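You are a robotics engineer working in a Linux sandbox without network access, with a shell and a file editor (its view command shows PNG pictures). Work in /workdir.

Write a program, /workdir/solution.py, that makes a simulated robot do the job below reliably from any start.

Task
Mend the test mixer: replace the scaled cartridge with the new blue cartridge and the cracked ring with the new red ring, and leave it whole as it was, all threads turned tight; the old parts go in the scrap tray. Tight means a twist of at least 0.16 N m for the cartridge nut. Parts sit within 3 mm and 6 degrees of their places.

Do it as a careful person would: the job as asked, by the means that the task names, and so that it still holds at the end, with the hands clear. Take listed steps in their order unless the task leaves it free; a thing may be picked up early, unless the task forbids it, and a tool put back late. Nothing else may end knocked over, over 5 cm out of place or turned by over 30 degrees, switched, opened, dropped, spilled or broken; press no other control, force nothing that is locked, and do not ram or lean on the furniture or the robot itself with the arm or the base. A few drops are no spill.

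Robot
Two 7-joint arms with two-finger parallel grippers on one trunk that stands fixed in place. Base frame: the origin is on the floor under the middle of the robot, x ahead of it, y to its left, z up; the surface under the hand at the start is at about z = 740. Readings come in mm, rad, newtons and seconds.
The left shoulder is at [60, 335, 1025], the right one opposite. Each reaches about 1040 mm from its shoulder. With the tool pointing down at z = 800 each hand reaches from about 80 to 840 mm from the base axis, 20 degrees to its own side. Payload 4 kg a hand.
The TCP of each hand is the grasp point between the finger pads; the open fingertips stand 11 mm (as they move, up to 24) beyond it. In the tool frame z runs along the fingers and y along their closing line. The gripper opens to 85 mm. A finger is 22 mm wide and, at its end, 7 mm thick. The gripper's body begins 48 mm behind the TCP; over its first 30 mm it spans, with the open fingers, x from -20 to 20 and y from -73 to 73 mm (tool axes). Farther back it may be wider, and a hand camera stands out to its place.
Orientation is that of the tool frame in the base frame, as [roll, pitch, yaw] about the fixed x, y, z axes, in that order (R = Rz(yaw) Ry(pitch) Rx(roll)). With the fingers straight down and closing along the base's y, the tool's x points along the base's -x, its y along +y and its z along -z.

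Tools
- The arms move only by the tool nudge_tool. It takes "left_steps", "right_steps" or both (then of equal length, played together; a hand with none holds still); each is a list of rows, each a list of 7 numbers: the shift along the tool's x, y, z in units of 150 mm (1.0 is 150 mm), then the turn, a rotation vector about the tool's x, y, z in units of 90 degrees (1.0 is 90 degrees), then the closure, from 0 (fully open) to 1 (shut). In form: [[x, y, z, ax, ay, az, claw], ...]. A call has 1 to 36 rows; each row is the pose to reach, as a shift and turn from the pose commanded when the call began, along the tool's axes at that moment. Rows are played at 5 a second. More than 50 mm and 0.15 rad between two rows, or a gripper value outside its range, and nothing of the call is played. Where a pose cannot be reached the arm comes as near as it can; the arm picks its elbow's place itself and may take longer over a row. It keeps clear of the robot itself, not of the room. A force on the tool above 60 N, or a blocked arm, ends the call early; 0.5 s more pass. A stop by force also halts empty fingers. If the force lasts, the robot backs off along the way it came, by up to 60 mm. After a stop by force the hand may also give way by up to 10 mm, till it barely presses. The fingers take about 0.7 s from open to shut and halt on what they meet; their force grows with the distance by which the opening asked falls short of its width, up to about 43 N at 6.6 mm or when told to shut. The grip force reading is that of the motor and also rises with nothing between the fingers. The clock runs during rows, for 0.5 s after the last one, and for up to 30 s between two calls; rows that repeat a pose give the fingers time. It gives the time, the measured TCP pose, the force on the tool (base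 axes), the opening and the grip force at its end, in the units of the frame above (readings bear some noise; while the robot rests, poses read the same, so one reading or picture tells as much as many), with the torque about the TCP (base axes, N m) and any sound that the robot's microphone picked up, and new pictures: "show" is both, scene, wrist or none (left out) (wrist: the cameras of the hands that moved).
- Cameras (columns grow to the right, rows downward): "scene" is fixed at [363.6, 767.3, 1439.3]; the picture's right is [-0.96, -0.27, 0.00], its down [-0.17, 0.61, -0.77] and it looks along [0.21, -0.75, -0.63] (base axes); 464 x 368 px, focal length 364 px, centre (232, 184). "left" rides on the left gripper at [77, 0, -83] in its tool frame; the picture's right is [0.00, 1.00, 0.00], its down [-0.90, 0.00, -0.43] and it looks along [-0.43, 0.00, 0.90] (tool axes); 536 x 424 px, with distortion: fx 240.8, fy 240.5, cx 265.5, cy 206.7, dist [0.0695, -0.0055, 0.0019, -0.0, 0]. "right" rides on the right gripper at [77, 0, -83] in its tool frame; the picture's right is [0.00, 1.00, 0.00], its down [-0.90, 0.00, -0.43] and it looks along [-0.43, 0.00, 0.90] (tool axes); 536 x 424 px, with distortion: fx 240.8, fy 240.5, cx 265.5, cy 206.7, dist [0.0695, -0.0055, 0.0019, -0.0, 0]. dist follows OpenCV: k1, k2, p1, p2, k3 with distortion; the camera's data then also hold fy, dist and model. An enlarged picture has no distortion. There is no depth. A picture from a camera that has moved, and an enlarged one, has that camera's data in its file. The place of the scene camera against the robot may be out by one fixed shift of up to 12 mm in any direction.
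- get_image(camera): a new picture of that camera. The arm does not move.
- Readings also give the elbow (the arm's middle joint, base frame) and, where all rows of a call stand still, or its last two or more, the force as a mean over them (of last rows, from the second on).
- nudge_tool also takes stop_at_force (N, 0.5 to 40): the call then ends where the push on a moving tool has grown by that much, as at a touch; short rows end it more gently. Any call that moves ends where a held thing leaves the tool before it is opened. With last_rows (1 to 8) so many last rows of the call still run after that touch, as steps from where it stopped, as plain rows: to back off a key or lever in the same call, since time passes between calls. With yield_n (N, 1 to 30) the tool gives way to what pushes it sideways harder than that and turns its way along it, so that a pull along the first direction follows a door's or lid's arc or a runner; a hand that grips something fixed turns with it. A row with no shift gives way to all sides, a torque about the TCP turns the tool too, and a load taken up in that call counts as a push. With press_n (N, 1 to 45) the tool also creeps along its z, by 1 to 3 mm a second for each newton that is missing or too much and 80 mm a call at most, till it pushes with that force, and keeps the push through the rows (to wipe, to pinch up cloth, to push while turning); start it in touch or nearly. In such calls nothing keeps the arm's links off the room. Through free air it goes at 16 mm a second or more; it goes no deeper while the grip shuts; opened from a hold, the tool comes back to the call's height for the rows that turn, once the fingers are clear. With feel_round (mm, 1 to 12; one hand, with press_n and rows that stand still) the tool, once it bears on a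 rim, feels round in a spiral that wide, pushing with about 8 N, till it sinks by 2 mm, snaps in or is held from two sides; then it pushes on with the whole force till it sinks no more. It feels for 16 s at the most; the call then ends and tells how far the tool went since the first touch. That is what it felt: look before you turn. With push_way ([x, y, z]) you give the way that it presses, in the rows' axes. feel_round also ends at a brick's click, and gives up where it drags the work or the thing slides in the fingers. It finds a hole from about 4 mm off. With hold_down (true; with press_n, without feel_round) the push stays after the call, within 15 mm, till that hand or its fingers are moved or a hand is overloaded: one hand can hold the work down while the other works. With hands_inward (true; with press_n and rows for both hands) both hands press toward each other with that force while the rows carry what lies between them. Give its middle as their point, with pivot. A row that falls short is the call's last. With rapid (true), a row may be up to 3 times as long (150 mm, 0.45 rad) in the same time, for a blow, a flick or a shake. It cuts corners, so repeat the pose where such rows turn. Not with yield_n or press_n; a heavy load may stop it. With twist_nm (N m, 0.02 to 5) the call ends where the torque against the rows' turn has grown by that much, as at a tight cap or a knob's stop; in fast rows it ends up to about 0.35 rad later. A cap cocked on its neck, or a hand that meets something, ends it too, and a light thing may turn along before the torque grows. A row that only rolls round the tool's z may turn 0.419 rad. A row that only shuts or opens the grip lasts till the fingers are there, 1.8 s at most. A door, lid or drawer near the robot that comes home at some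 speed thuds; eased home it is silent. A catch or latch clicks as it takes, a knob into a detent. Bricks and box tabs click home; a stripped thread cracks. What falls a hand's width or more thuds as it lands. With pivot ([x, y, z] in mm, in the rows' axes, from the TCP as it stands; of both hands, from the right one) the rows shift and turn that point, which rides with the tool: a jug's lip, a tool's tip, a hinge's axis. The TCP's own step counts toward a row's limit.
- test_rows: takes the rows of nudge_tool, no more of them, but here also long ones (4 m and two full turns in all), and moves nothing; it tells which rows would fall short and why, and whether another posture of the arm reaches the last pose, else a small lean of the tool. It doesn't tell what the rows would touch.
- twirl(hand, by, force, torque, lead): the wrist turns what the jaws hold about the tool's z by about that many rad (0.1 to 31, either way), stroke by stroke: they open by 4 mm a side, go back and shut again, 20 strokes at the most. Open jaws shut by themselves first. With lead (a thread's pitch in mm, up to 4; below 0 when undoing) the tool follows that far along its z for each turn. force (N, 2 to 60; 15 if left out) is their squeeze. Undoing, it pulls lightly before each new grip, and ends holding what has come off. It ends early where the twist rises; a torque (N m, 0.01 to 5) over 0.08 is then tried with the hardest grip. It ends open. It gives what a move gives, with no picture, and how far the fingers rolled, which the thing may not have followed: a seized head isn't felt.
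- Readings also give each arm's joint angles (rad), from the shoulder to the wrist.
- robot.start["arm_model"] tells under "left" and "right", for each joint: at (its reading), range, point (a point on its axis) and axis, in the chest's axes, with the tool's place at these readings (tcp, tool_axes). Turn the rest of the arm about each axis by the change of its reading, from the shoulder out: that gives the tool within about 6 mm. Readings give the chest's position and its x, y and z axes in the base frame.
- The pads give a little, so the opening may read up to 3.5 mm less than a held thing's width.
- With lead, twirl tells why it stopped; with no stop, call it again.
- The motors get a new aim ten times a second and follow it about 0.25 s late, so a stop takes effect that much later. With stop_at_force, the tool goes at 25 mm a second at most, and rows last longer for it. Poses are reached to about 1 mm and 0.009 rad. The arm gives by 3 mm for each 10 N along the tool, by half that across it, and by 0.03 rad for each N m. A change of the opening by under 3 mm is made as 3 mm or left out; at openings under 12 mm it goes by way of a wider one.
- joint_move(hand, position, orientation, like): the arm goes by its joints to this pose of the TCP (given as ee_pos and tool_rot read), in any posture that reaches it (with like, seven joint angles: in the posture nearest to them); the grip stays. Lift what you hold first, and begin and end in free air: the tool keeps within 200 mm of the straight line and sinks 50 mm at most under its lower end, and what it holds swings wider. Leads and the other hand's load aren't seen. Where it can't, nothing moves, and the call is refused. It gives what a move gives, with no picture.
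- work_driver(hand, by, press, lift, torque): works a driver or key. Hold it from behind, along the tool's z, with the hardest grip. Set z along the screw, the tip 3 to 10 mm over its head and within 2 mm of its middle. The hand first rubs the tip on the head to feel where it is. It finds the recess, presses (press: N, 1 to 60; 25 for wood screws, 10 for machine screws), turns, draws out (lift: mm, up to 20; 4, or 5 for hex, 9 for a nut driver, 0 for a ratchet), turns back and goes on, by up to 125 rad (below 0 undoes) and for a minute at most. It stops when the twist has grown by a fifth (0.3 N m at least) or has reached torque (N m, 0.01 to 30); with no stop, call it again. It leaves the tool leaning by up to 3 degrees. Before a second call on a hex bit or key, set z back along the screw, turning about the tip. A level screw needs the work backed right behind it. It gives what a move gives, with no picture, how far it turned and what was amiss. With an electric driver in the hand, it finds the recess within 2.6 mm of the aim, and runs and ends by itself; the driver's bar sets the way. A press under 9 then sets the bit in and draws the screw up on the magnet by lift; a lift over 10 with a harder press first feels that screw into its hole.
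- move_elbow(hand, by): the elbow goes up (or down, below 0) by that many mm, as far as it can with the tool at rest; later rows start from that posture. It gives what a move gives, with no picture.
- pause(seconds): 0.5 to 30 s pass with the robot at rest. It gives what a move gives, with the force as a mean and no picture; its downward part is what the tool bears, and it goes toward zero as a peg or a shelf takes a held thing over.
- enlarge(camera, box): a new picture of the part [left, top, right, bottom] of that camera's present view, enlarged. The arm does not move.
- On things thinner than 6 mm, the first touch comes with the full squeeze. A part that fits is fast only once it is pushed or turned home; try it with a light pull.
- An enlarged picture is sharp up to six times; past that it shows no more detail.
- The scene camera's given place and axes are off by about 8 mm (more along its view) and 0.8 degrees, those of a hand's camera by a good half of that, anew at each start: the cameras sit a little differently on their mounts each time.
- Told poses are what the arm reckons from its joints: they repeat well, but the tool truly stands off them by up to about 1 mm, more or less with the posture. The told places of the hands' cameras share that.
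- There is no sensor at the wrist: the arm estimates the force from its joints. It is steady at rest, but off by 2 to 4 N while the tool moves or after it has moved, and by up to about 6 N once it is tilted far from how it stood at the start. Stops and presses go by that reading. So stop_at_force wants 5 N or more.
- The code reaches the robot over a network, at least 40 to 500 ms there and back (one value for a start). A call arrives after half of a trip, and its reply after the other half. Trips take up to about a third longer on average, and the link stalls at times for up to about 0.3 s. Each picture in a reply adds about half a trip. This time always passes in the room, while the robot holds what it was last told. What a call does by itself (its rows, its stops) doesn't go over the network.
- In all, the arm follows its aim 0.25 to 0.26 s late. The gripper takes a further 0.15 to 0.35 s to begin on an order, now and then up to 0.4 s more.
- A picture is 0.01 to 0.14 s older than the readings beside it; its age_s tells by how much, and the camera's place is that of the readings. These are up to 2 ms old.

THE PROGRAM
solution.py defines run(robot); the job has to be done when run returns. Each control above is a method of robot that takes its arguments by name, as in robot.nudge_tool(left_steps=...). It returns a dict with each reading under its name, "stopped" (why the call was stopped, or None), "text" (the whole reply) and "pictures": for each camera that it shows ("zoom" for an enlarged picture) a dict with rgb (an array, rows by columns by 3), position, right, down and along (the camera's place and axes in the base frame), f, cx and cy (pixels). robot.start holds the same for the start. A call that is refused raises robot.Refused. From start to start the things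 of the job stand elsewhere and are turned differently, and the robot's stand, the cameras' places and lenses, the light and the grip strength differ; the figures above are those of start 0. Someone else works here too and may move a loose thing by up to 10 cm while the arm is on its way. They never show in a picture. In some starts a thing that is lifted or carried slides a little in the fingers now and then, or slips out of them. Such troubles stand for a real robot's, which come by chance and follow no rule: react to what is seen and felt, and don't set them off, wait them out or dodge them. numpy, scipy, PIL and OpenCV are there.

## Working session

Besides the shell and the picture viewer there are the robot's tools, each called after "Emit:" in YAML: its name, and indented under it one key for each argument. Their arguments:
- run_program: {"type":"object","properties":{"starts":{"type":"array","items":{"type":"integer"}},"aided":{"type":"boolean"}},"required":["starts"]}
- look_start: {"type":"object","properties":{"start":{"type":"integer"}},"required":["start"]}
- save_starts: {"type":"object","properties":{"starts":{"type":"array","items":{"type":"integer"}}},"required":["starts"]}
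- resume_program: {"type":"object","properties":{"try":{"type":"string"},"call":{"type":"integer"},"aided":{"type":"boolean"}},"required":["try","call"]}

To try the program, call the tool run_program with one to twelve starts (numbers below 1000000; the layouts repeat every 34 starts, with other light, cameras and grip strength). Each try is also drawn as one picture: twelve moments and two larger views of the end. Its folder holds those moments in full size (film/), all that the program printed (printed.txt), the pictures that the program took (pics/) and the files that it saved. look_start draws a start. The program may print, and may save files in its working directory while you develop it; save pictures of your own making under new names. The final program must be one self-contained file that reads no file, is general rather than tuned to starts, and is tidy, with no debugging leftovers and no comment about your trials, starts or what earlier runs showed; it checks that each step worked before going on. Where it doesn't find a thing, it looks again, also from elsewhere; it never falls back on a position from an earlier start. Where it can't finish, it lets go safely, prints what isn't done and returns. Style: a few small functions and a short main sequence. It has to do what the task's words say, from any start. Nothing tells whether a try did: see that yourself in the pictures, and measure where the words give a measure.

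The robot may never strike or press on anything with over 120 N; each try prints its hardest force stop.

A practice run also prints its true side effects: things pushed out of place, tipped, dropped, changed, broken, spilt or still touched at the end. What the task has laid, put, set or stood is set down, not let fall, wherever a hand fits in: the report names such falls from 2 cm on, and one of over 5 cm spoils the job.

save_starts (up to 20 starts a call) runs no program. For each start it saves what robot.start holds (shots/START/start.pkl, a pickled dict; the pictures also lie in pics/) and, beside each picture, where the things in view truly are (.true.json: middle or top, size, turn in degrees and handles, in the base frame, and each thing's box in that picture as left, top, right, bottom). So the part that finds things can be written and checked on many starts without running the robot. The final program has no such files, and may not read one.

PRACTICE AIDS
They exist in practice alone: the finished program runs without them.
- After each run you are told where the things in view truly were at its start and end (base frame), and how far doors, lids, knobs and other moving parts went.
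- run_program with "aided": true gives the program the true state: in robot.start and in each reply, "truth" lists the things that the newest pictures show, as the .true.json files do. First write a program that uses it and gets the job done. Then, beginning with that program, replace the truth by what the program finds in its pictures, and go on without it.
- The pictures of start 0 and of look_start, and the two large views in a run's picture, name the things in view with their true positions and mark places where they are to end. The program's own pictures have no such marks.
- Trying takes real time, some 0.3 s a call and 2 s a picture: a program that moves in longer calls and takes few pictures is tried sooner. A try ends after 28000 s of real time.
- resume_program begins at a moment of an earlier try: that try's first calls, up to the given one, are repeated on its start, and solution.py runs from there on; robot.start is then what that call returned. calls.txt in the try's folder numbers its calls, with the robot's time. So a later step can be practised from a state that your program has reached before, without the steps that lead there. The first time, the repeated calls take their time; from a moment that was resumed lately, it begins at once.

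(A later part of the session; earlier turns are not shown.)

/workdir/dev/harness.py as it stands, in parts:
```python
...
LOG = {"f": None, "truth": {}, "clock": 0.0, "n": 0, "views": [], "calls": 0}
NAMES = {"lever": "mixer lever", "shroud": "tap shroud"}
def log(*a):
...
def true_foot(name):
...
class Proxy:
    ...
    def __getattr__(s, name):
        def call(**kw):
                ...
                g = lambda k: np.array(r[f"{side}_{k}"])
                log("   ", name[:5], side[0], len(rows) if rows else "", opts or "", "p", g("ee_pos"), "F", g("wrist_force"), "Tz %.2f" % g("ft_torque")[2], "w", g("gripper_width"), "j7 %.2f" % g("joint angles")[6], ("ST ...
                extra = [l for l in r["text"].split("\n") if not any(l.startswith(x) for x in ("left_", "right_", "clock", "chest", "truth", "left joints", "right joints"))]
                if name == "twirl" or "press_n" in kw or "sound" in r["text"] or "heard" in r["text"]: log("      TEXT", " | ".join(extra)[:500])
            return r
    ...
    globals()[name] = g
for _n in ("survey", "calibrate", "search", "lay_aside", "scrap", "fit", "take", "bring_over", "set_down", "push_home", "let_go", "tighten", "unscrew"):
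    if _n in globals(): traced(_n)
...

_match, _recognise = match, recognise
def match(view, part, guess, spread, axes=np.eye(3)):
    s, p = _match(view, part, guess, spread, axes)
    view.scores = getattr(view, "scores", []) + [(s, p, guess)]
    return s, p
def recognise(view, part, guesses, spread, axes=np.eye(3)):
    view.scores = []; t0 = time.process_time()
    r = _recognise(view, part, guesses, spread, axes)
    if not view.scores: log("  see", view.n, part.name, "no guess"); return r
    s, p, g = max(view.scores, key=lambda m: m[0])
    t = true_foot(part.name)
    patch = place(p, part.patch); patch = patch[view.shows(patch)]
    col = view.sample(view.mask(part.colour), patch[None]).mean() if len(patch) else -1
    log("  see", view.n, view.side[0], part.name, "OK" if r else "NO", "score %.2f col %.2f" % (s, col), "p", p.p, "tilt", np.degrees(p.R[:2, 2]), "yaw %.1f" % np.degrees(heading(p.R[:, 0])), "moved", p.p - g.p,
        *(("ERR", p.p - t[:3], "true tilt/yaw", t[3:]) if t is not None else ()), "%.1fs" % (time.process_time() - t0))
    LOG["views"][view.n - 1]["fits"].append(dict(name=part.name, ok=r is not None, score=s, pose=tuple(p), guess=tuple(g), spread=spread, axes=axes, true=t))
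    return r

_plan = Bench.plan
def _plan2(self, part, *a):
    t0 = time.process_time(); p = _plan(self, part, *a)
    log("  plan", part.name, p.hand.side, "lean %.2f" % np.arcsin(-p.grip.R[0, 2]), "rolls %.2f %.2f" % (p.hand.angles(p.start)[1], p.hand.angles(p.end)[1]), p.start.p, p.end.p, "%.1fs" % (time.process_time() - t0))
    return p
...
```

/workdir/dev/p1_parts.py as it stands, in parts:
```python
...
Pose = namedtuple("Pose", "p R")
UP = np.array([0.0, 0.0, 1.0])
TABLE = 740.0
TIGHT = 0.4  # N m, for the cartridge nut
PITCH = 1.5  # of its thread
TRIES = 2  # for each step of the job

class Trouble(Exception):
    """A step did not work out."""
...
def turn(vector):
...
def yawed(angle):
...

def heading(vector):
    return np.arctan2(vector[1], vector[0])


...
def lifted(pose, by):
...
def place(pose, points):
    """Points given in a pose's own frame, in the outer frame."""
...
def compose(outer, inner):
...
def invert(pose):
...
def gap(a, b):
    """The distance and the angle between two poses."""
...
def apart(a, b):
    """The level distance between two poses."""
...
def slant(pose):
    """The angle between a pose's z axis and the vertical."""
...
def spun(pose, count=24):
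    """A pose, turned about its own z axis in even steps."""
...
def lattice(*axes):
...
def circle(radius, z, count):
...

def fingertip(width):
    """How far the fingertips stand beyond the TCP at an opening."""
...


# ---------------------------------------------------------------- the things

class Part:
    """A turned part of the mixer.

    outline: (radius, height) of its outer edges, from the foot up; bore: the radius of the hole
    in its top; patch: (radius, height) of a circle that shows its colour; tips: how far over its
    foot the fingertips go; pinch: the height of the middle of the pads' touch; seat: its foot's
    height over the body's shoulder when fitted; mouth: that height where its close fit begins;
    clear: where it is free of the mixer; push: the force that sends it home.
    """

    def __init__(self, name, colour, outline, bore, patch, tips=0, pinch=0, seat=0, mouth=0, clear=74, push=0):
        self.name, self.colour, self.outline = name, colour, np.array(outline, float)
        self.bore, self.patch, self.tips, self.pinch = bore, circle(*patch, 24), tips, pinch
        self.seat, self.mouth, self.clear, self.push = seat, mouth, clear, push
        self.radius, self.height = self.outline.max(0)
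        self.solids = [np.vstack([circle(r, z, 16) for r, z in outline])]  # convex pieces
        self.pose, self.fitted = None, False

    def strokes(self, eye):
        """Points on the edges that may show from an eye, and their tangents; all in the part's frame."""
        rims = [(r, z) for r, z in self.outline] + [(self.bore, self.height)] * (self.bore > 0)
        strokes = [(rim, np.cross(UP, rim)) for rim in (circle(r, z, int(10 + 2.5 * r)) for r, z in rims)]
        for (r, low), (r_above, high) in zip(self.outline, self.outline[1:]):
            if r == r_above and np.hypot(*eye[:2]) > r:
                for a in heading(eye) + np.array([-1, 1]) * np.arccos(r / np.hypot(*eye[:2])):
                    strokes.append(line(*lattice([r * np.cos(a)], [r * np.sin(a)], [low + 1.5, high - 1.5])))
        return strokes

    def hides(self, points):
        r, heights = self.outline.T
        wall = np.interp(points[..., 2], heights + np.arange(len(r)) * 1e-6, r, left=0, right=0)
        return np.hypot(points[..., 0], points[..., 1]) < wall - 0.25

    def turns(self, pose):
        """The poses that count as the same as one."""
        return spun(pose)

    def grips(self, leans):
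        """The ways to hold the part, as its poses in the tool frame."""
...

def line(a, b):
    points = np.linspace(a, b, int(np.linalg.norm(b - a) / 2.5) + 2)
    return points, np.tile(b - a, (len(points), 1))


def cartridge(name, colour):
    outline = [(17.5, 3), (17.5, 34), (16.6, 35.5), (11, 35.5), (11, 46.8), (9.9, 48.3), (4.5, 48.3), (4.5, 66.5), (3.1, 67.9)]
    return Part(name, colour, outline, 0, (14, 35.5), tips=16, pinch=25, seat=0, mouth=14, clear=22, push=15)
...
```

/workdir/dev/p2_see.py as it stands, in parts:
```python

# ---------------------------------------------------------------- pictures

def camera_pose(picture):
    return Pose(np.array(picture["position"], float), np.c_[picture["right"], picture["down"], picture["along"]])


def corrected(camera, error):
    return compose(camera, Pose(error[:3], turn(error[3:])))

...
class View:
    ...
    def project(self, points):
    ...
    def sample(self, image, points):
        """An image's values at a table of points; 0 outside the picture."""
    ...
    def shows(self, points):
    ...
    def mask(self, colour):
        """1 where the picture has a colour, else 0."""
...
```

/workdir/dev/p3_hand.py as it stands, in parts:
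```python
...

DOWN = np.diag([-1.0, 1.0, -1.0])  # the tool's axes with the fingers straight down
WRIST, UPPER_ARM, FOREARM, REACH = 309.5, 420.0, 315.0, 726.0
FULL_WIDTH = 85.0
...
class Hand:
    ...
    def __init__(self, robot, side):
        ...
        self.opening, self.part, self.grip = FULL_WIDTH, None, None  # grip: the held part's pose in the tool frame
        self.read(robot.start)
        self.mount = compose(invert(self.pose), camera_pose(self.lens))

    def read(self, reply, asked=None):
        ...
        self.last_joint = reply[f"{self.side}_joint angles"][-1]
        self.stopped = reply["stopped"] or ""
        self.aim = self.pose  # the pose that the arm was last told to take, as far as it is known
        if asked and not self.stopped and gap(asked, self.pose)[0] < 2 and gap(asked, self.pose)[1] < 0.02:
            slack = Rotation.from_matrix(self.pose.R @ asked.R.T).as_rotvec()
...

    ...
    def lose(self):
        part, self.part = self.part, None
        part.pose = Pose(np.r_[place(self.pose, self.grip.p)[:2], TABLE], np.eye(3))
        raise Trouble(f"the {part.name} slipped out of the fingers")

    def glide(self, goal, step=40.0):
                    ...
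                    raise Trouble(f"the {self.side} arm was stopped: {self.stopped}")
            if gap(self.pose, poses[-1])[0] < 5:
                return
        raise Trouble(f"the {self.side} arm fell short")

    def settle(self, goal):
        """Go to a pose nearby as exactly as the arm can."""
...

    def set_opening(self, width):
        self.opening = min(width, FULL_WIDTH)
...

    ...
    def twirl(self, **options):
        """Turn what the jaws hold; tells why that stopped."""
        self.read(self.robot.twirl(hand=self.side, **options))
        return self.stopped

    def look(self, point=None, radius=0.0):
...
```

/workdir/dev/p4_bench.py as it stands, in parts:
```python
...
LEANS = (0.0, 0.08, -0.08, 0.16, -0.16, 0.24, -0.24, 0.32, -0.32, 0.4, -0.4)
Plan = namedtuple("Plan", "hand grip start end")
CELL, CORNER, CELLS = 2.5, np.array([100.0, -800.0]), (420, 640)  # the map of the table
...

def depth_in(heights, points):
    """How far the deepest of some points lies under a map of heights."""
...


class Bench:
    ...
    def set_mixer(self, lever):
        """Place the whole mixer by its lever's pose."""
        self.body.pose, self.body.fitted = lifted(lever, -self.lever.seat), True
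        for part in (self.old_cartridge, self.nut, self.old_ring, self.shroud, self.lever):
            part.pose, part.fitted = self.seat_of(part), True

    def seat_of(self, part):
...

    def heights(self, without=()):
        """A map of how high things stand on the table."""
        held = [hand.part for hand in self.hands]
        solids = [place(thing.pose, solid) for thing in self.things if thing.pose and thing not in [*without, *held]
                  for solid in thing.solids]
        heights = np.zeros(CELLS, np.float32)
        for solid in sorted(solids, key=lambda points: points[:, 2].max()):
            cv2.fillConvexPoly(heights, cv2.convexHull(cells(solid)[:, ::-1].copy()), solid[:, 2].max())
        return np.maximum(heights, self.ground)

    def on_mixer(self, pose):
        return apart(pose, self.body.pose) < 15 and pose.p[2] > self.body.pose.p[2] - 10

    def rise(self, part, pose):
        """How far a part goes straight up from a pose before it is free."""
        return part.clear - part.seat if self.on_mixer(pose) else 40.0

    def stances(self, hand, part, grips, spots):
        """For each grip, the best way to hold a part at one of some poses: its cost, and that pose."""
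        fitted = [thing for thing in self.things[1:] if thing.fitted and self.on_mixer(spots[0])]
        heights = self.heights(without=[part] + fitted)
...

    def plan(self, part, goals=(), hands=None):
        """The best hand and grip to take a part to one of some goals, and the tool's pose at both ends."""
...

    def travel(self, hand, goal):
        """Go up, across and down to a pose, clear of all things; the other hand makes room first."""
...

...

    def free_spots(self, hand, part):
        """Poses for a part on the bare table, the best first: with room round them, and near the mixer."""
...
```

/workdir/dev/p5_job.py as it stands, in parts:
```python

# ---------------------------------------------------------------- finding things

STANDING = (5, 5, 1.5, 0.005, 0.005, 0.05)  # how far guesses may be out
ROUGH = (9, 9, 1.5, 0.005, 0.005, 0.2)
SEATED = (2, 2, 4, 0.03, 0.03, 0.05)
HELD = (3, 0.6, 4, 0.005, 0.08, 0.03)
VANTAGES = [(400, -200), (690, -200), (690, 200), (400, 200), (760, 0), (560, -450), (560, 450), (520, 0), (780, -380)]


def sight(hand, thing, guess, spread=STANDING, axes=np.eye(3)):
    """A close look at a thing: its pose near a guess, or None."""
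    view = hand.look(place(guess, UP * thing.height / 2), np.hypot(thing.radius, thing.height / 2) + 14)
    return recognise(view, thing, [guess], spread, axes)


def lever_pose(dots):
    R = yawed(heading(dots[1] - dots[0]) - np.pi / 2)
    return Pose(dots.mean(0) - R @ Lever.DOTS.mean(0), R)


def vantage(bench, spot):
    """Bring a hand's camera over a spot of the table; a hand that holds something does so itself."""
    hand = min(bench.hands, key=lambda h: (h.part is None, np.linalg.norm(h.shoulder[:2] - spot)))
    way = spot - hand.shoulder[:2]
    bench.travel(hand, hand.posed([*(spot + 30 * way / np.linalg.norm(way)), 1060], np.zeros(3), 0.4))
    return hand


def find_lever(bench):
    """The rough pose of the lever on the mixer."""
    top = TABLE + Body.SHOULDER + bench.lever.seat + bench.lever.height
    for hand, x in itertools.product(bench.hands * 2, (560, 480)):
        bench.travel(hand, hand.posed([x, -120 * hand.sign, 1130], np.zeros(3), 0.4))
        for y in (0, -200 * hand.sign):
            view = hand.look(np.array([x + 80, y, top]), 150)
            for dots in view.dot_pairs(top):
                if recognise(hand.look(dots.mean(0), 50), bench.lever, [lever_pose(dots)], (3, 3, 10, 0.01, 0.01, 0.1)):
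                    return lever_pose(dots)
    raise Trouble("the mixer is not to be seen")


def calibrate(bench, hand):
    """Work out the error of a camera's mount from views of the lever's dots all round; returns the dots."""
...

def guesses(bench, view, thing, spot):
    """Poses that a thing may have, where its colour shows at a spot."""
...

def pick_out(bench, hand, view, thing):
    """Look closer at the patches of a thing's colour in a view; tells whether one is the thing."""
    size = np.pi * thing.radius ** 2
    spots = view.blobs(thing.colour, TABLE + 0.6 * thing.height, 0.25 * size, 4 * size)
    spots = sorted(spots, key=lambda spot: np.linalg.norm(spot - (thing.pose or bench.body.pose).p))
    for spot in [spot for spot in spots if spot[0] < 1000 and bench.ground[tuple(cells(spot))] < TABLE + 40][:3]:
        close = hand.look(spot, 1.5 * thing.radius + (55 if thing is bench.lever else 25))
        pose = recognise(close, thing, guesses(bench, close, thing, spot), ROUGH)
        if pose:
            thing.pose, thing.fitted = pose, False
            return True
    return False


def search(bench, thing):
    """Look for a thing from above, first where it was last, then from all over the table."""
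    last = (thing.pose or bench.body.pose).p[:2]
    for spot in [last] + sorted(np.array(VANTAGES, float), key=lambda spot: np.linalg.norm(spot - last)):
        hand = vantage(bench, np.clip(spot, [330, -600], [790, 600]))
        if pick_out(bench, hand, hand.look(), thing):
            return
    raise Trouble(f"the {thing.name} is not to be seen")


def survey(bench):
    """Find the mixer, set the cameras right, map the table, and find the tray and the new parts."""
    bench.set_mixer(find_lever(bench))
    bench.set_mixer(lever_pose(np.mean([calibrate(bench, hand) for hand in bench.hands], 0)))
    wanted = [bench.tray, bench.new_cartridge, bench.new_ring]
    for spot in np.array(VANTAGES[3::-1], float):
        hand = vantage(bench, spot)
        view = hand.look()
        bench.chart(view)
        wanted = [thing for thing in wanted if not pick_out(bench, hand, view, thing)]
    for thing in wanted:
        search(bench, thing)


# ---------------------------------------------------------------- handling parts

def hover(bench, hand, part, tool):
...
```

```bash
cd /workdir/dev; mkdir -p old && cp p[1-5]_*.py harness.py old/; python3 - <<'E'
s=open('p1_parts.py').read()
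head=s[:s.index("# ---------------------------------------------------------------- the things")]
head=head.replace('UP = np.array([0.0, 0.0, 1.0])\n','UP = np.array([0.0, 0.0, 1.0])\nDOWN = np.diag([-1.0, 1.0, -1.0])  # the tool\'s axes with the fingers straight down\n').replace("TRIES = 2","TRIES = 4")
new='''# ---------------------------------------------------------------- the things

class Part:
    """A turned part of the mixer.

    outline: (radius, height) of its outer edges, from the foot up; holes: the radii of the holes
    in its foot and top; patch: (radius, height) of a circle that shows its colour; tips: how far
    over its foot the fingertips go; pinch: the height of the middle of the pads' touch; seat: its
    foot's height over the body's shoulder when fitted; mouth: that height where its close fit
    begins; clear: where it is free of the mixer; push: the force that sends it home.
    """

    def __init__(self, name, colour, outline, holes, patch, tips=0, pinch=0, seat=0, mouth=0, clear=74, push=0):
        self.name, self.colour, self.outline = name, colour, np.array(outline, float)
        self.holes, self.patch, self.tips, self.pinch = holes, circle(*patch, 24), tips, pinch
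        self.seat, self.mouth, self.clear, self.push = seat, mouth, clear, push
        self.radius, self.height = self.outline.max(0)
        self.solids = [np.vstack([circle(r, z, 16) for r, z in [(outline[0][0], 0)] + outline])]  # convex pieces
        self.middle = UP * min(self.height / 2, pinch - 4 * (self.height > 60))
        self.pose, self.lost = None, False

    def strokes(self, eye):
        """Points on the edges that may show from an eye, and their tangents; all in the part's frame."""
        rims = [*self.outline] + [(r, z) for r, z in zip(self.holes, self.outline[[0, -1], 1]) if r]
        strokes = [(rim, np.cross(UP, rim)) for rim in (circle(r, z, int(10 + 2.5 * r)) for r, z in rims)]
        for (r, low), (r_above, high) in zip(self.outline, self.outline[1:]):
            if r == r_above and np.hypot(*eye[:2]) > r:
                for a in heading(eye) + np.array([-1, 1]) * np.arccos(r / np.hypot(*eye[:2])):
                    strokes.append(line(*lattice([r * np.cos(a)], [r * np.sin(a)], [low + 1.5, high - 1.5])))
        return strokes

    def hides(self, points):
        r, heights = self.outline.T
        wall = np.interp(points[..., 2], heights + np.arange(len(r)) * 1e-6, r, left=0, right=0)
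        return np.hypot(points[..., 0], points[..., 1]) < wall - 0.25

    def attitudes(self):
        """The ways in which the part can rest: upright, upside down or on its side."""
        return [np.eye(3)] + [DOWN] * (self.holes[0] != self.holes[1]) + [on_side(a) for a in np.arange(0, 6.2, np.pi / 12)]

    def resting(self, spot, R):
        """The part's pose when it rests in an attitude with its middle over a spot."""
        return Pose(spot - np.r_[(R @ self.middle)[:2], (self.solids[0] @ R[2]).min()], R)

    def turns(self, pose):
        """The poses that count as the same as one."""
        return spun(pose)

    def grips(self, leans):
        """The ways to hold the part, as its poses in the tool frame."""
        for lean in leans:
            R, tip = turn([0, lean, 0]) @ DOWN, fingertip(2 * self.radius)
            if abs(lean) > 0.5:
                yield Pose(UP * (tip - 9) - R @ self.middle, R)
            else:
                beyond = (self.pinch - self.tips - 11 * abs(np.sin(lean))) / np.cos(lean)
                yield Pose(UP * (tip - beyond) - R @ (UP * self.pinch), R)


class Lever(Part):
    """A hub with a handle along its x, and a red and a blue dot on top."""
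    DOTS = np.array([[4.0, -7.5, 25.0], [4.0, 7.5, 25.0]])

    def __init__(self):
        super().__init__("lever", "grey", [(26, 0), (26, 22), (24, 24.2)], (0, 0), (18, 24),
                         tips=3, pinch=13, seat=52, mouth=67.5, clear=76, push=25)
        self.solids.append(lattice(np.linspace(20, 95, 6), [-12, 12], [6, 24]))

    def strokes(self, eye):
        rim = circle(4, 0, 24)
        return super().strokes(eye) + [(rim + dot, np.cross(UP, rim)) for dot in self.DOTS]

    def hides(self, points):
        return super().hides(points) | (np.abs(points - [58, 0, 15]) < [37, 11, 8]).all(-1)

    def attitudes(self):
        return [yawed(a) for a in np.arange(0, 6.2, np.pi / 4)]

    def turns(self, pose):
        return [pose]

    def grips(self, leans):
        for grip, yaw in itertools.product(super().grips(leans), (0, -0.3, 0.3, np.pi, np.pi - 0.3, np.pi + 0.3)):
            yield Pose(grip.p, grip.R @ yawed(yaw))


class Body(Part):
    """The mixer's body from its shoulder, with the spout along its x and the plate below."""
    SHOULDER = 112.0  # over the table

    def __init__(self):
        super().__init__("mixer body", "brass", [(27.5, 0), (21.2, 0), (21.2, 12.8), (20, 14)], (0, 18.2), (19.2, 14))
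        self.floor = lattice([-73, 73], [-73, 73], [20 - self.SHOULDER])
        self.solids += [self.floor, lattice([0, 120], [-17, 17], [-18])]


class Tray(Part):
    """The scrap tray; the edges of its rim tell where it stands."""

    def __init__(self):
        super().__init__("scrap tray", "red", [(75, 0), (75, 35)], (0, 0), (50, 4), pinch=30)
        self.floor = lattice([-61, 61], [-56, 56], [4])
        self.rims = [np.array([[1, 1, 1], [-1, 1, 1], [-1, -1, 1], [1, -1, 1]]) * [x, y, 36.5] for x, y in ((65, 60), (61, 56))]
        self.solids = [np.vstack([rim[[k - 1, k]] for rim in self.rims]) for k in range(4)]

    def strokes(self, eye):
        return [line(rim[k - 1], rim[k]) for rim in self.rims for k in range(4)]

    def hides(self, points):
        return np.zeros(points.shape[:-1], bool)

    def attitudes(self):
        return [yawed(a) for a in np.arange(0, 3.1, np.pi / 36)]

    def resting(self, spot, R):
        return Pose(spot * [1, 1, 0] + UP * TABLE, R)


def cartridge(name, colour):
    outline = [(17.5, 3), (17.5, 34), (16.6, 35.5), (11, 35.5), (11, 46.8), (9.9, 48.3), (4.5, 48.3), (4.5, 66.5), (3.1, 67.9)]
    return Part(name, colour, outline, (0, 0), (14, 30), tips=16, pinch=25, seat=0, mouth=14, clear=22, push=12)


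def ring(name, colour):
    return Part(name, colour, [(16.9, 0.5), (16.9, 9.6)], (11.3, 11.3), (14, 9), tips=2, pinch=6, seat=38, mouth=48, push=10)


def nut():
    return Part("cartridge nut", "brass", [(24.6, 0), (24.6, 36)], (21.6, 11.5), (18, 32), tips=12, pinch=24, seat=2, mouth=14)


def shroud():
    return Part("shroud", "grey", [(28, 0), (28, 49.1), (25.5, 52)], (25.5, 7.5), (17, 44),
                tips=19, pinch=35, seat=0, mouth=38, push=22)
'''
head=head.replace('''def fingertip(width):''','''def line(a, b):
    """Points from one place to another, and their tangents."""
    points = np.linspace(a, b, int(np.linalg.norm(b - a) / 2.5) + 2)
    return points, np.tile(b - a, (len(points), 1))


def fingertip(width):''').replace('''def heading(vector):''','''def on_side(angle):
    """The axes of a thing that lies with its top toward a heading."""
    return yawed(angle) @ turn([0, np.pi / 2, 0])


def heading(vector):''')
open('p1_parts.py','w').write(head+new)

s=open('p2_see.py').read()
s=s[:s.index("def match(view")]+'''def edge_scores(view, part, pose, trials, blur):
    """How well (0 to 1) the edges that a part shows at a pose match a picture, at a row of poses near it."""
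    points, tangents = visible_edges(view, part, pose)
    if len(points) < 40:
        return np.zeros(len(trials.p))
    along = view.project(place(pose, points + 0.1 * tangents)) - view.project(place(pose, points))
    double = 2 * np.arctan2(along[:, 0], -along[:, 1])
    field = view.edge_field(blur * view.f / np.linalg.norm(view.camera.p - place(pose, UP * part.pinch)))
    edges = view.sample(field, points @ trials.R.swapaxes(-1, -2) + trials.p[:, None])
    return (edges[..., 0] * np.cos(double) + edges[..., 1] * np.sin(double)).mean(1)


def match(view, part, guess, spread, axes):
    """The best score of a part near a guess, and its pose there; 0 unless its colour shows too.

    spread: how far the guess may be out along and about the given axes. The search draws poses
    at random, and narrows down on the best of them while the picture gets sharper.
    """
    pivot, spread = UP * part.pinch, np.array(spread, float) + 1e-6
    dice, mean, scatter = np.random.default_rng(0), np.zeros(6), np.eye(6)

    def poses(draws):
        R = turn((draws * spread)[..., 3:] @ axes.T) @ guess.R
        return Pose(place(guess, pivot) + (draws * spread)[..., :3] @ axes.T - R @ pivot, R)

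    for blur in (1.6, 1.1, 0.8, 0.55, 0.55, 0.4, 0.4, 0.28, 0.28, 0.2, 0.2, 0.2, 0.2):
        draws = dice.multivariate_normal(mean, scatter, 2500 if blur > 1 else 500)
        scores = edge_scores(view, part, poses(mean), poses(draws), blur)
        best = np.argsort(0.002 * (draws ** 2).sum(1) - scores)[:25]
        shift, mean = draws[best] - mean, np.average(draws[best], 0, np.arange(25, 0, -1) ** 2)
        scatter = 0.8 * np.cov(draws[best].T) + 0.15 * shift.T @ shift / 25 + 0.1 * scatter
    patch = place(poses(mean), part.patch)
    coloured = view.sample(view.mask(part.colour), patch[None])[0][view.shows(patch)]
    return scores[best[0]] * (coloured.sum() > 0.35 * len(coloured)), poses(mean)


def recognise(view, part, guesses, spread=STANDING, axes=np.eye(3)):
    """A part's best score and pose near some guesses; that it is askew is believed only if it matches much better."""
    matches = [(0.0, None)]
    for guess in guesses:
        score, pose = match(view, part, guess, ASKEW, axes)
        matches += [match(view, part, guess, spread, axes), (score - 0.06, pose)]
    return max(matches, key=lambda option: option[0])


def likely_poses(view, part, spots):
    """Where among some spots a part most likely rests: the best few poses at each of the best few places."""
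    tiles, places = np.round(spots[:, :2] / 60), []
    for tile in np.unique(tiles, axis=0):
        group, options = spots[(tiles == tile).all(1)], []
        for R in part.attitudes():
            trials = part.resting(group, R)
            scores = edge_scores(view, part, part.resting(group.mean(0), R), trials, 2.0)
            options.append((scores.max(), Pose(trials.p[scores.argmax()], R)))
        places.append(sorted(options, key=lambda option: -option[0])[:3])
    places.sort(key=lambda options: -options[0][0])
    return [[pose for _, pose in options] for options in places[:3] if options[0][0] > 0.7 * places[0][0][0]]
'''
s=s.replace('''# ---------------------------------------------------------------- pictures

''','''# ---------------------------------------------------------------- pictures

STANDING = (5, 5, 1.5, 0.005, 0.005, 0.05)  # how far a guess may be out, along and about x, y and z
HELD = (3, 0.6, 4, 0.005, 0.08, 0.03)
ASKEW = (5, 5, 7, 0.16, 0.16, 0.16)


''')
open('p2_see.py','w').write(s)

s=open('p3_hand.py').read()
s=s.replace("DOWN = np.diag([-1.0, 1.0, -1.0])  # the tool's axes with the fingers straight down\n","")
s=s.replace('''        self.read(robot.start)
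''','''        self.heard = ""
        self.read(robot.start)
''')
s=s.replace('''        self.stopped = reply["stopped"] or ""
''','''        self.stopped = reply["stopped"] or ""
        self.heard += str(reply.get("heard", ""))
''')
s=s.replace('''        part.pose = Pose(np.r_[place(self.pose, self.grip.p)[:2], TABLE], np.eye(3))
''','''        part.pose, part.lost = compose(self.pose, self.grip), True
''')
s=s.replace('''            if gap(self.pose, poses[-1])[0] < 5:
                return
        raise Trouble(f"the {self.side} arm fell short")
''','''            if gap(self.pose, poses[-1])[0] < 5:
                return
        if gap(self.pose, poses[-1])[0] > 12:
            raise Trouble(f"the {self.side} arm fell short")
''')
s=s.replace('''    def set_opening(self, width):''','''    def press(self, force, **options):
        """Push straight down with a force."""
        if not self.play([self.aim] * 6, press_n=force, push_way=(self.pose.R.T @ -UP).tolist(), **options):
            self.play([lifted(self.aim, 0.65 * force)])  # the arm's aim has crept down by that much

    def set_opening(self, width):''')
s=s.replace('''        """Turn what the jaws hold; tells why that stopped."""
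        self.read(self.robot.twirl(hand=self.side, **options))
        return self.stopped
''','''        """Turn what the jaws hold; returns how far the fingers rolled."""
        reply = self.robot.twirl(hand=self.side, **options)
        self.read(reply)
        return reply["fingers rolled"]
''')
open('p3_hand.py','w').write(s)

s=open('p4_bench.py').read()
s=s.replace('''Plan = namedtuple''','''TUMBLES = [sign * lean for lean in (0.6, 0.75, 0.9, 1.3, 1.57, 1.85, 2.2, 2.35, 2.5) for sign in (1, -1)]
Plan = namedtuple''')
s=s.replace('''        self.body.pose, self.body.fitted = lifted(lever, -self.lever.seat), True
        for part in (self.old_cartridge, self.nut, self.old_ring, self.shroud, self.lever):
            part.pose, part.fitted = self.seat_of(part), True
''','''        self.body.pose = lifted(lever, -self.lever.seat)
        for part in (self.old_cartridge, self.nut, self.old_ring, self.shroud, self.lever):
            part.pose = self.seat_of(part)
''')
old=s[s.index("    def heights(self"):s.index("    def rise(self")]
s=s.replace(old,'''    def heights(self, without=()):
        """A map of how high things stand on the table."""
        gone = [*without] + [hand.part for hand in self.hands]
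        return np.maximum(self.ground, height_map(place(thing.pose, solid) for thing in self.things for solid in thing.solids
                                                  if thing.pose and not thing.lost and thing not in gone))

    def floors(self):
        """The map's points on what a part can come to rest on: the table, the mixer's plate and the tray."""
        floors = height_map(place(thing.pose, thing.floor) for thing in (self.body, self.tray) if thing.pose)
        return np.dstack([self.grid[..., :2], np.maximum(floors, TABLE)])

    def on_mixer(self, pose):
        return apart(pose, self.body.pose) < 30 and pose.p[2] > self.body.pose.p[2] - 10

    def in_tray(self, part):
        return (np.abs(place(compose(invert(self.tray.pose), part.pose), part.middle)) < [55, 50, 35]).all()

''')
s=s.replace('''def depth_in(''','''def height_map(solids):
    heights = np.zeros(CELLS, np.float32)
    for solid in sorted(solids, key=lambda points: points[:, 2].max()):
        cv2.fillConvexPoly(heights, cv2.convexHull(cells(solid)[:, ::-1].copy()), solid[:, 2].max())
    return heights


def depth_in(''')
s=s.replace('''[thing for thing in self.things[1:] if thing.fitted and self.on_mixer(spots[0])]''','''[thing for thing in self.things[1:] if thing.pose and self.on_mixer(thing.pose) and self.on_mixer(spots[0])]''')
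old=s[s.index("    def plan(self"):s.index("    def travel(self")]
s=s.replace(old,'''    def plan(self, part, goals, hands=None):
        """The best hand and grip to take a part to one of some poses, and the tool's pose at both ends; or None."""
        screwing = part is self.nut and (self.on_mixer(part.pose) or self.on_mixer(goals[0]))
        grips = list(part.grips(TUMBLES if slant(part.pose) > 0.5 else [0.0] if screwing else LEANS))
        options = []
        for hand in hands or self.hands:
            starts, ends = (self.stances(hand, part, grips, poses) for poses in (part.turns(part.pose), goals))
            options += [(first + last, hand, grip, start, end) for grip, (first, start), (last, end) in zip(grips, starts, ends)]
        cost, hand, grip, start, end = min(options, key=lambda option: option[0])
        return Plan(hand, grip, tool_for(start, grip), tool_for(end, grip)) if cost < np.inf else None

''')
old=s[s.index("    def free_spots(self"):]
s=s.replace(old,'''    def free_poses(self, hand, part, lying=False):
        """Good poses for a part on the bare table: with room round them, near the mixer, and handy for a hand."""
        room = distance_to(~self.bare | (self.heights() > TABLE + 1))[::8, ::8]
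        room -= max(np.hypot(*solid[:, :2].T).max() for solid in part.solids)
        spots = self.grid[::8, ::8][room > 20]
        worth = (np.minimum(room[room > 20], 90) - 0.15 * np.linalg.norm(spots - self.body.pose.p, axis=-1)
                 - 0.5 * np.maximum(np.abs(np.linalg.norm((spots - hand.shoulder)[:, :2], axis=-1) - 500) - 100, 0))
        spots = spots[np.argsort(-worth)[:40:8]]
        if not len(spots):
            raise Trouble(f"there is no room for the {part.name}")
        if lying:
            return [pose for spot in spots for angle in (-1.6, -0.8, 0.8, 1.6)
                    for pose in spun(part.resting(spot, on_side(heading(hand.shoulder - spot) + angle)), 2)]
        return [pose for spot in spots for pose in spun(Pose(spot, np.eye(3)), 12)]
''')
open('p4_bench.py','w').write(s)

s=open('p5_job.py').read()
cal=s[s.index("def calibrate(bench"):s.index("def guesses(bench")]
new='''

# ---------------------------------------------------------------- finding things

VANTAGES = [(400, -200), (690, -200), (690, 200), (400, 200), (760, 0), (560, -450), (560, 450), (520, 0), (780, -380)]


def look_at(hand, thing, pose, margin=14):
    return hand.look(place(pose, UP * thing.height / 2), np.hypot(thing.radius, thing.height / 2) + margin)


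def sight(hand, thing, guess, spread=STANDING, axes=np.eye(3)):
    """A close look at a thing: its pose near a guess, or None."""
    score, pose = recognise(look_at(hand, thing, guess), thing, [guess], spread, axes)
    return pose if score > 0.42 else None


def lever_pose(dots):
    R = yawed(heading(dots[1] - dots[0]) - np.pi / 2)
    return Pose(dots.mean(0) - R @ Lever.DOTS.mean(0), R)


def vantage(bench, spot):
    """Bring a hand's camera over a spot of the table; a hand that holds something does so itself."""
    hand = min(bench.hands, key=lambda h: (h.part is None, np.linalg.norm(h.shoulder[:2] - spot)))
    way = spot - hand.shoulder[:2]
    bench.travel(hand, hand.posed([*(spot + 30 * way / np.linalg.norm(way)), 1060], np.zeros(3), 0.4))
    return hand


def find_lever(bench):
    """The rough pose of the lever on the mixer."""
    top = TABLE + Body.SHOULDER + bench.lever.seat + bench.lever.height
    for hand, x in itertools.product(bench.hands * 2, (560, 480)):
        bench.travel(hand, hand.posed([x, -120 * hand.sign, 1130], np.zeros(3), 0.4))
        for y in (0, -200 * hand.sign):
            for dots in hand.look(np.array([x + 80, y, top]), 150).dot_pairs(top):
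                if sight(hand, bench.lever, lever_pose(dots), (3, 3, 10, 0.01, 0.01, 0.1)):
                    return lever_pose(dots)
    raise Trouble("the mixer is not to be seen")


'''+cal+'''def pick_out(bench, hand, view, thing):
    """Look closer wherever a view shows something like a thing; tells whether it was found."""
    spots, size = bench.floors(), 2 * round(thing.radius / CELL) + 1
    coloured = cv2.blur(view.sample(view.mask(thing.colour), spots + thing.middle), (size, size)) > 0.35
    possible = coloured & view.shows(spots) & (bench.ground < TABLE + 40) & (distance_to(bench.bare) < 110)
    places = likely_poses(view, thing, spots[possible])
    if thing.pose and thing is not bench.tray and apart(thing.pose, bench.body.pose) < 150:
        places.append([lifted(bench.body.pose, z) for z in np.linspace(thing.seat, thing.mouth, 3)])
    matches = [(0.0, None)]
    for guesses in places:
        close = look_at(hand, thing, guesses[0], 25)
        if thing is bench.lever:
            guesses = [lever_pose(dots) for guess in guesses for dots in close.dot_pairs(guess.p[2] + thing.height)]
        matches.append(recognise(close, thing, guesses, (3, 3, 1.5, 0.005, 0.005, 0.12)))
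    score, pose = max(matches, key=lambda option: option[0])
    if score > 0.48:
        thing.pose, thing.lost = pose, False
    return score > 0.48


def search(bench, thing):
    """Look for a thing from above, first where it was last, then from all over the table."""
    last = (thing.pose or bench.body.pose).p[:2]
    for spot in [last] + sorted(np.array(VANTAGES, float), key=lambda spot: np.linalg.norm(spot - last)):
        hand = vantage(bench, np.clip(spot, [330, -600], [790, 600]))
        if pick_out(bench, hand, hand.look(), thing):
            return
    raise Trouble(f"the {thing.name} is not to be seen")


def survey(bench):
    """Find the mixer, set the cameras right, map the table, and find the tray and the new parts."""
    bench.set_mixer(find_lever(bench))
    bench.set_mixer(lever_pose(np.mean([calibrate(bench, hand) for hand in bench.hands], 0)))
    wanted = [bench.tray, bench.new_cartridge, bench.new_ring]
    for spot in np.array(VANTAGES[3::-1], float):
        hand = vantage(bench, spot)
        view = hand.look()
        bench.chart(view)
        wanted = [thing for thing in wanted if not pick_out(bench, hand, view, thing)]
    for thing in wanted:
        search(bench, thing)


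# ---------------------------------------------------------------- handling parts

def hover(bench, hand, part, tool):
    """Bring the open hand over a part."""
    hand.opening = min(2 * part.radius + PLAY, FULL_WIDTH)
    bench.travel(hand, lifted(tool, max(part.height + 25, 70) - part.tips))


def reach_for(bench, part, goals, hands):
    """Bring the open fingers round a part, wherever it turns out to be; returns the hand."""
    for _ in range(4):
        plan = bench.plan(part, goals, hands)
        if not plan:
            raise Trouble(f"no hand can take the {part.name} where it has to go")
        hand, expected = plan.hand, part.pose
        hover(bench, hand, part, plan.start)
        seen = sight(hand, part, expected)
        if not seen:
            part.lost = True
            search(bench, part)
            continue
        part.pose = seen
        if gap(seen, expected)[0] > 6 or seen.R[:, 2] @ expected.R[:, 2] < np.cos(0.08):
            continue
        tool = Pose(plan.start.p + place(seen, part.middle) - place(expected, part.middle), plan.start.R)
        hand.settle(lifted(tool, min(part.height - part.tips + 6, 40)))
        blocked = hand.feel(tool) and gap(hand.pose, tool)[0] > 3
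        last = None if blocked else sight(hand, part, seen, (3, 3, 1, 0.005, 0.005, 0.03))
        if last and apart(last, seen) < 5:
            shift = (place(last, part.middle) - place(seen, part.middle)) * [1, 1, 0]
            part.pose = Pose(seen.p + shift, seen.R)
            hand.settle(Pose(tool.p + shift, tool.R))
            return hand
    raise Trouble(f"the fingers do not get round the {part.name}")


def unscrew(hand, nut):
    """Undo the gripped nut, stroke by stroke, till a light pull brings it up."""
    start, turned = hand.aim.p, 0.0
    while turned < 40:
        turned -= hand.roll_to(2.8 * hand.sign)
        if turned > 19 and not hand.feel(lifted(hand.aim, 8), 12):
            return
        hand.set_opening(2 * nut.radius + 9)
        hand.glide(Pose(start + UP * min(PITCH * turned / (2 * np.pi), 5), hand.aim.R))
        hand.roll_to(-2.8 * hand.sign)
        hand.set_opening(0)
    raise Trouble("the cartridge nut does not come off")


def take(bench, part, goals, hands=None):
    """Grip a part so that it can go to one of some poses, and lift it free; returns the hand."""
    hand = reach_for(bench, part, goals, hands)
    hand.set_opening(0)
    if abs(hand.width - 2 * part.radius) > 3.5:
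        raise Trouble(f"the fingers missed the {part.name}")
    p, R = compose(invert(hand.pose), part.pose)
    squared = turn(np.cross(R[:, 2], R[:, 2] * [1, 0, 1])) @ R  # the pads bring the part's axis between them
    free = lifted(hand.aim, bench.rise(part, part.pose))
    if part is bench.nut and bench.on_mixer(part.pose):
        unscrew(hand, part)
    hand.part, hand.grip = part, Pose(p * [1, 0, 1], squared)
    hand.glide(Pose(free.p, hand.aim.R), 8)
    return hand


def bring_over(bench, hand, goals, height):
    """Carry the held part to a height over one of some poses, and see how it sits in the fingers.

    Returns that pose, and whether the part showed; hand.grip is brought up to date.
    """
    (cost, goal), = bench.stances(hand, hand.part, [hand.grip], goals)
    if cost == np.inf:
        raise Trouble(f"the {hand.part.name} can't be brought to its place in this grip")
    bench.travel(hand, lifted(tool_for(goal, hand.grip), height))
    seen = sight(hand, hand.part, compose(hand.pose, hand.grip), HELD, hand.pose.R)
    if seen:
        hand.grip = compose(invert(hand.pose), seen)
    return goal, bool(seen)


def let_go(hand, part, expected):
    """Open the fingers, draw them up and see that a part is about where it should be."""
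    hand.part, part.pose, part.lost = None, expected, True
    hand.set_opening(2 * part.radius + 14)
    hand.glide(lifted(hand.aim, part.height - part.tips + 26), 15)
    seen = sight(hand, part, expected)
    if not seen:
        raise Trouble(f"the {part.name} is not where it was set")
    part.pose, part.lost = seen, False


def set_down(bench, hand, goal):
    """Lower the held part till it rests at a pose, and let go."""
    tool = tool_for(goal, hand.grip)
    for _ in range(3):
        if not hand.feel(lifted(tool, -8)) or hand.pose.p[2] < tool.p[2] + 5:
            return let_go(hand, hand.part, lifted(goal, 0))
    bench.bare[np.linalg.norm(bench.grid - goal.p, axis=-1) < 50] = False
    raise Trouble(f"something is in the way under the {hand.part.name}")


def put_down(bench, hand, goals):
    set_down(bench, hand, bring_over(bench, hand, goals, 72)[0])


def lay_aside(bench, part):
    """Stand a part upright on the bare table; one that has tumbled may first have to lie another way."""
    for _ in range(4):
        goals = [pose for hand in bench.hands for pose in bench.free_poses(hand, part)]
        if slant(part.pose) > 0.5 and not bench.plan(part, goals):
            goals = [pose for hand in bench.hands for pose in bench.free_poses(hand, part, lying=True)]
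        put_down(bench, take(bench, part, goals), goals)
        if slant(part.pose) < 0.1:
            return
    raise Trouble(f"the {part.name} does not come to stand")


def take_off(bench, part):
    if bench.on_mixer(part.pose) or slant(part.pose) > 0.1:
        lay_aside(bench, part)


def tray_poses(bench, part):
    """The poses for an old part in the tray, away from the other one."""
    spots = [Pose(place(bench.tray.pose, [x, 0, bench.tray.floor[0, 2]]), np.eye(3)) for x in (-25, 25)]
    other = bench.old_ring if part is bench.old_cartridge else bench.old_cartridge
    if bench.in_tray(other):
        spots = [max(spots, key=lambda spot: apart(spot, other.pose))]
    return [pose for spot in spots for pose in spun(spot)]


def scrap(bench, part):
    """Stand an old part in the tray."""
    tray = bench.tray
    if slant(part.pose) > 0.1 or not bench.plan(part, tray_poses(bench, part)):
        lay_aside(bench, part)
    hand = take(bench, part, tray_poses(bench, part))
    for _ in range(3):
        goal, _ = bring_over(bench, hand, tray_poses(bench, part), 60)
        before, contents = tray.pose, [old for old in (bench.old_ring, bench.old_cartridge) if bench.in_tray(old)]
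        seen = sight(hand, tray, before)
        if seen and apart(seen, before) < 8:
            return set_down(bench, hand, goal)
        search(bench, tray)
        for old in contents:
            old.pose = compose(tray.pose, compose(invert(before), old.pose))
    raise Trouble("the scrap tray does not stay in one place")


def push_home(hand, tool):
    """Lower the held part into its fit, feeling for it where it bears on a rim, and push it home."""
    part, hand.heard = hand.part, ""
    entry = part.mouth - part.seat
    if hand.feel(lifted(tool, entry + 3)) and hand.pose.p[2] > tool.p[2] + entry + 6:
        raise Trouble(f"the {part.name} meets something over the mixer")
    hand.settle(lifted(tool, entry + 3))
    hand.feel(lifted(tool, -3), 8)
    if hand.pose.p[2] > tool.p[2] + entry - 3:
        hand.press(max(part.push, 10), feel_round=4)
    if part.push:
        hand.press(part.push)


def tighten(hand, seat):
    """Turn the held nut, which lies on its thread, till a fresh try turns it no further."""
    nut, hand.part = hand.part, None
    nut.pose = compose(hand.pose, hand.grip)
    hand.set_opening(2 * nut.radius + 8)
    level = nut.pose.p[2] + nut.tips + fingertip(2 * nut.radius)
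    hand.settle(hand.posed(np.r_[seat.p[:2], level], np.zeros(3), hand.angles(hand.pose)[1]))
    rolls = []
    for _ in range(5):
        rolls.append(hand.twirl(by=28.0, force=25, lead=PITCH, torque=TIGHT))
        if "torque asked" in hand.stopped and rolls[-1] < 0.6:
            break
    if "torque asked" not in hand.stopped or sum(rolls) < 12:
        raise Trouble("the cartridge nut does not screw down tight")


def fit(bench, part, below):
    """Fit a part to the mixer, on top of another, and see that it sits right."""
    take_off(bench, part)
    if not bench.plan(part, part.turns(bench.seat_of(part))):
        lay_aside(bench, part)
    plan = bench.plan(part, part.turns(bench.seat_of(part)))
    if not plan:
        raise Trouble(f"no hand can take the {part.name} to the mixer")
    hand, height = plan.hand, part.clear - part.seat
    hand.opening = FULL_WIDTH
    bench.travel(hand, lifted(plan.end, height + 25 - part.tips))
    base = sight(hand, below, bench.seat_of(below), (2.5, 2.5, 1.5, 0.003, 0.003, 0))
    if not base or gap(base, bench.seat_of(below))[0] > 5:
        raise Trouble(f"the {below.name} does not show where it should be")
    seats = part.turns(Pose(base.p + UP * (part.seat - below.seat), bench.body.pose.R))
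    seat, showed = bring_over(bench, take(bench, part, seats, [hand]), seats, height)
    if not showed:
        raise Trouble(f"the {part.name} does not sit in the fingers as it should")
    hand.settle(lifted(tool_for(seat, hand.grip), height))
    push_home(hand, tool_for(seat, hand.grip))
    if part is bench.nut:
        tighten(hand, seat)
    let_go(hand, part, seat)
    shift, angle = gap(part.pose, seat)
    if shift > 3 or slant(part.pose) > 0.07 or (part is bench.lever and angle > 0.08):
        raise Trouble(f"the {part.name} does not sit right")
    if part in (bench.shroud, bench.lever) and "snap" not in hand.heard:
        raise Trouble(f"the {part.name} did not snap home")


def check_tray(bench):
    """See that both old parts are still in the tray."""
    for thing in (bench.tray, bench.old_ring, bench.old_cartridge):
        search(bench, thing)
        if thing is not bench.tray and not bench.in_tray(thing):
            scrap(bench, thing)


# ---------------------------------------------------------------- the job

def empty_hands(bench):
    """Set what a hand holds on the table, and open a hand that is shut."""
    for hand in bench.hands:
        if hand.part:
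            hand.glide(lifted(hand.aim, bench.rise(hand.part, compose(hand.pose, hand.grip))), 8)
            put_down(bench, hand, bench.free_poses(hand, hand.part) + bench.free_poses(hand, hand.part, lying=True))
        elif hand.opening == 0:
            hand.set_opening(hand.width + 12)


def attempt(robot, bench, step, *things):
    """Do a step of the job, starting it over where it goes wrong; tells whether it got done."""
    for _ in range(TRIES):
        try:
            empty_hands(bench)
            for thing in things:
                if thing.lost:
                    search(bench, thing)
            step(bench, *things)
            return True
        except (Trouble, robot.Refused) as trouble:
            print(f"Trouble: {trouble}.")
    return False


def withdraw(bench):
    for hand in bench.hands:
        hand.glide(lifted(hand.aim, max(0, 1020 - hand.pose.p[2])))


def run(robot):
    bench = Bench(robot)
    steps = [("find everything", survey),
             ("take the lever off", take_off, bench.lever),
             ("take the shroud off", take_off, bench.shroud),
             ("put the cracked ring in the tray", scrap, bench.old_ring),
             ("take the nut off", take_off, bench.nut),
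             ("put the scaled cartridge in the tray", scrap, bench.old_cartridge),
             ("fit the blue cartridge", fit, bench.new_cartridge, bench.body),
             ("screw the nut tight", fit, bench.nut, bench.new_cartridge),
             ("fit the red ring", fit, bench.new_ring, bench.nut),
             ("fit the shroud", fit, bench.shroud, bench.nut),
             ("fit the lever", fit, bench.lever, bench.shroud),
             ("see that the old parts are in the tray", check_tray)]
    while steps and attempt(robot, bench, *steps[0][1:]):
        steps.pop(0)
    attempt(robot, bench, withdraw)
    print("Not done: " + "; ".join(step[0] for step in steps) if steps else "The mixer is mended.")
'''
open('p5_job.py','w').write(new)
E
python3 - <<'E'
s=open('/workdir/dev/harness.py').read()
old=s[s.index("_match, _recognise"):s.index("_plan = Bench.plan")]
s=s.replace(old,'''_match, _recognise = match, recognise
def match(view, part, guess, spread, axes):
    s, p = _match(view, part, guess, spread, axes)
    view.scores = getattr(view, "scores", []) + [(s, p, guess, spread)]
    return s, p
def recognise(view, part, guesses, spread=STANDING, axes=np.eye(3)):
    view.scores = []; t0 = time.process_time()
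    s, p = _recognise(view, part, guesses, spread, axes)
    if p is None: log("  see", view.n, part.name, "nothing", len(guesses)); return s, p
    _, _, g, sp = [m for m in view.scores if m[1] is p][0]
    t = true_foot(part.name)
    log("  see", view.n, view.side[0], part.name, "ASKEW" if sp is ASKEW else "", "score %.2f" % s, "(" + " ".join("%.2f" % m[0] for m in view.scores) + ")", "p", p.p, "axis", p.R[:, 2], "yaw %.1f" % np.degrees(heading(p.R[:, 0])), "moved", p.p - g.p,
        *(("ERR", (p.p if t[3] < 3 else place(p, UP * part.height / 2)) - (t[:3] if t[3] < 3 else np.array(LOG["truth"][NAMES.get(part.name, part.name)]["centre"])), "true tilt/yaw", t[3:]) if t is not None else ()), "%.1fs" % (time.process_time() - t0))
    LOG["views"][view.n - 1]["fits"].append(dict(name=part.name, ok=s > 0.42, score=s, pose=tuple(p), guess=tuple(g), spread=spread, axes=axes, true=t))
    return s, p

''')
s=s.replace('''    log("  plan", part.name, p.hand.side, "lean %.2f" % np.arcsin(-p.grip.R[0, 2])''','''    if not p: log("  plan", part.name, "NONE"); return p
    log("  plan", part.name, p.hand.side, "lean %.2f" % np.arctan2(-p.grip.R[0, 2], -p.grip.R[2, 2])''')
s=s.replace('"unscrew"):','"unscrew", "pick_out", "check_tray"):')
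s=s.replace('''name == "twirl" or "press_n" in kw or''','''name == "twirl" or "feel_round" in kw or''')
s=s.replace('''" | ".join(extra)[:500])''','''" | ".join(extra)[:300], "KEY" if "heard" in r else "")''')
s=s.replace('r["stopped"][:200]','r["stopped"][:100]')
open('/workdir/dev/harness.py','w').write(s)
E
cd /workdir; dev/build.sh
```

```text
1219 solution.py
```

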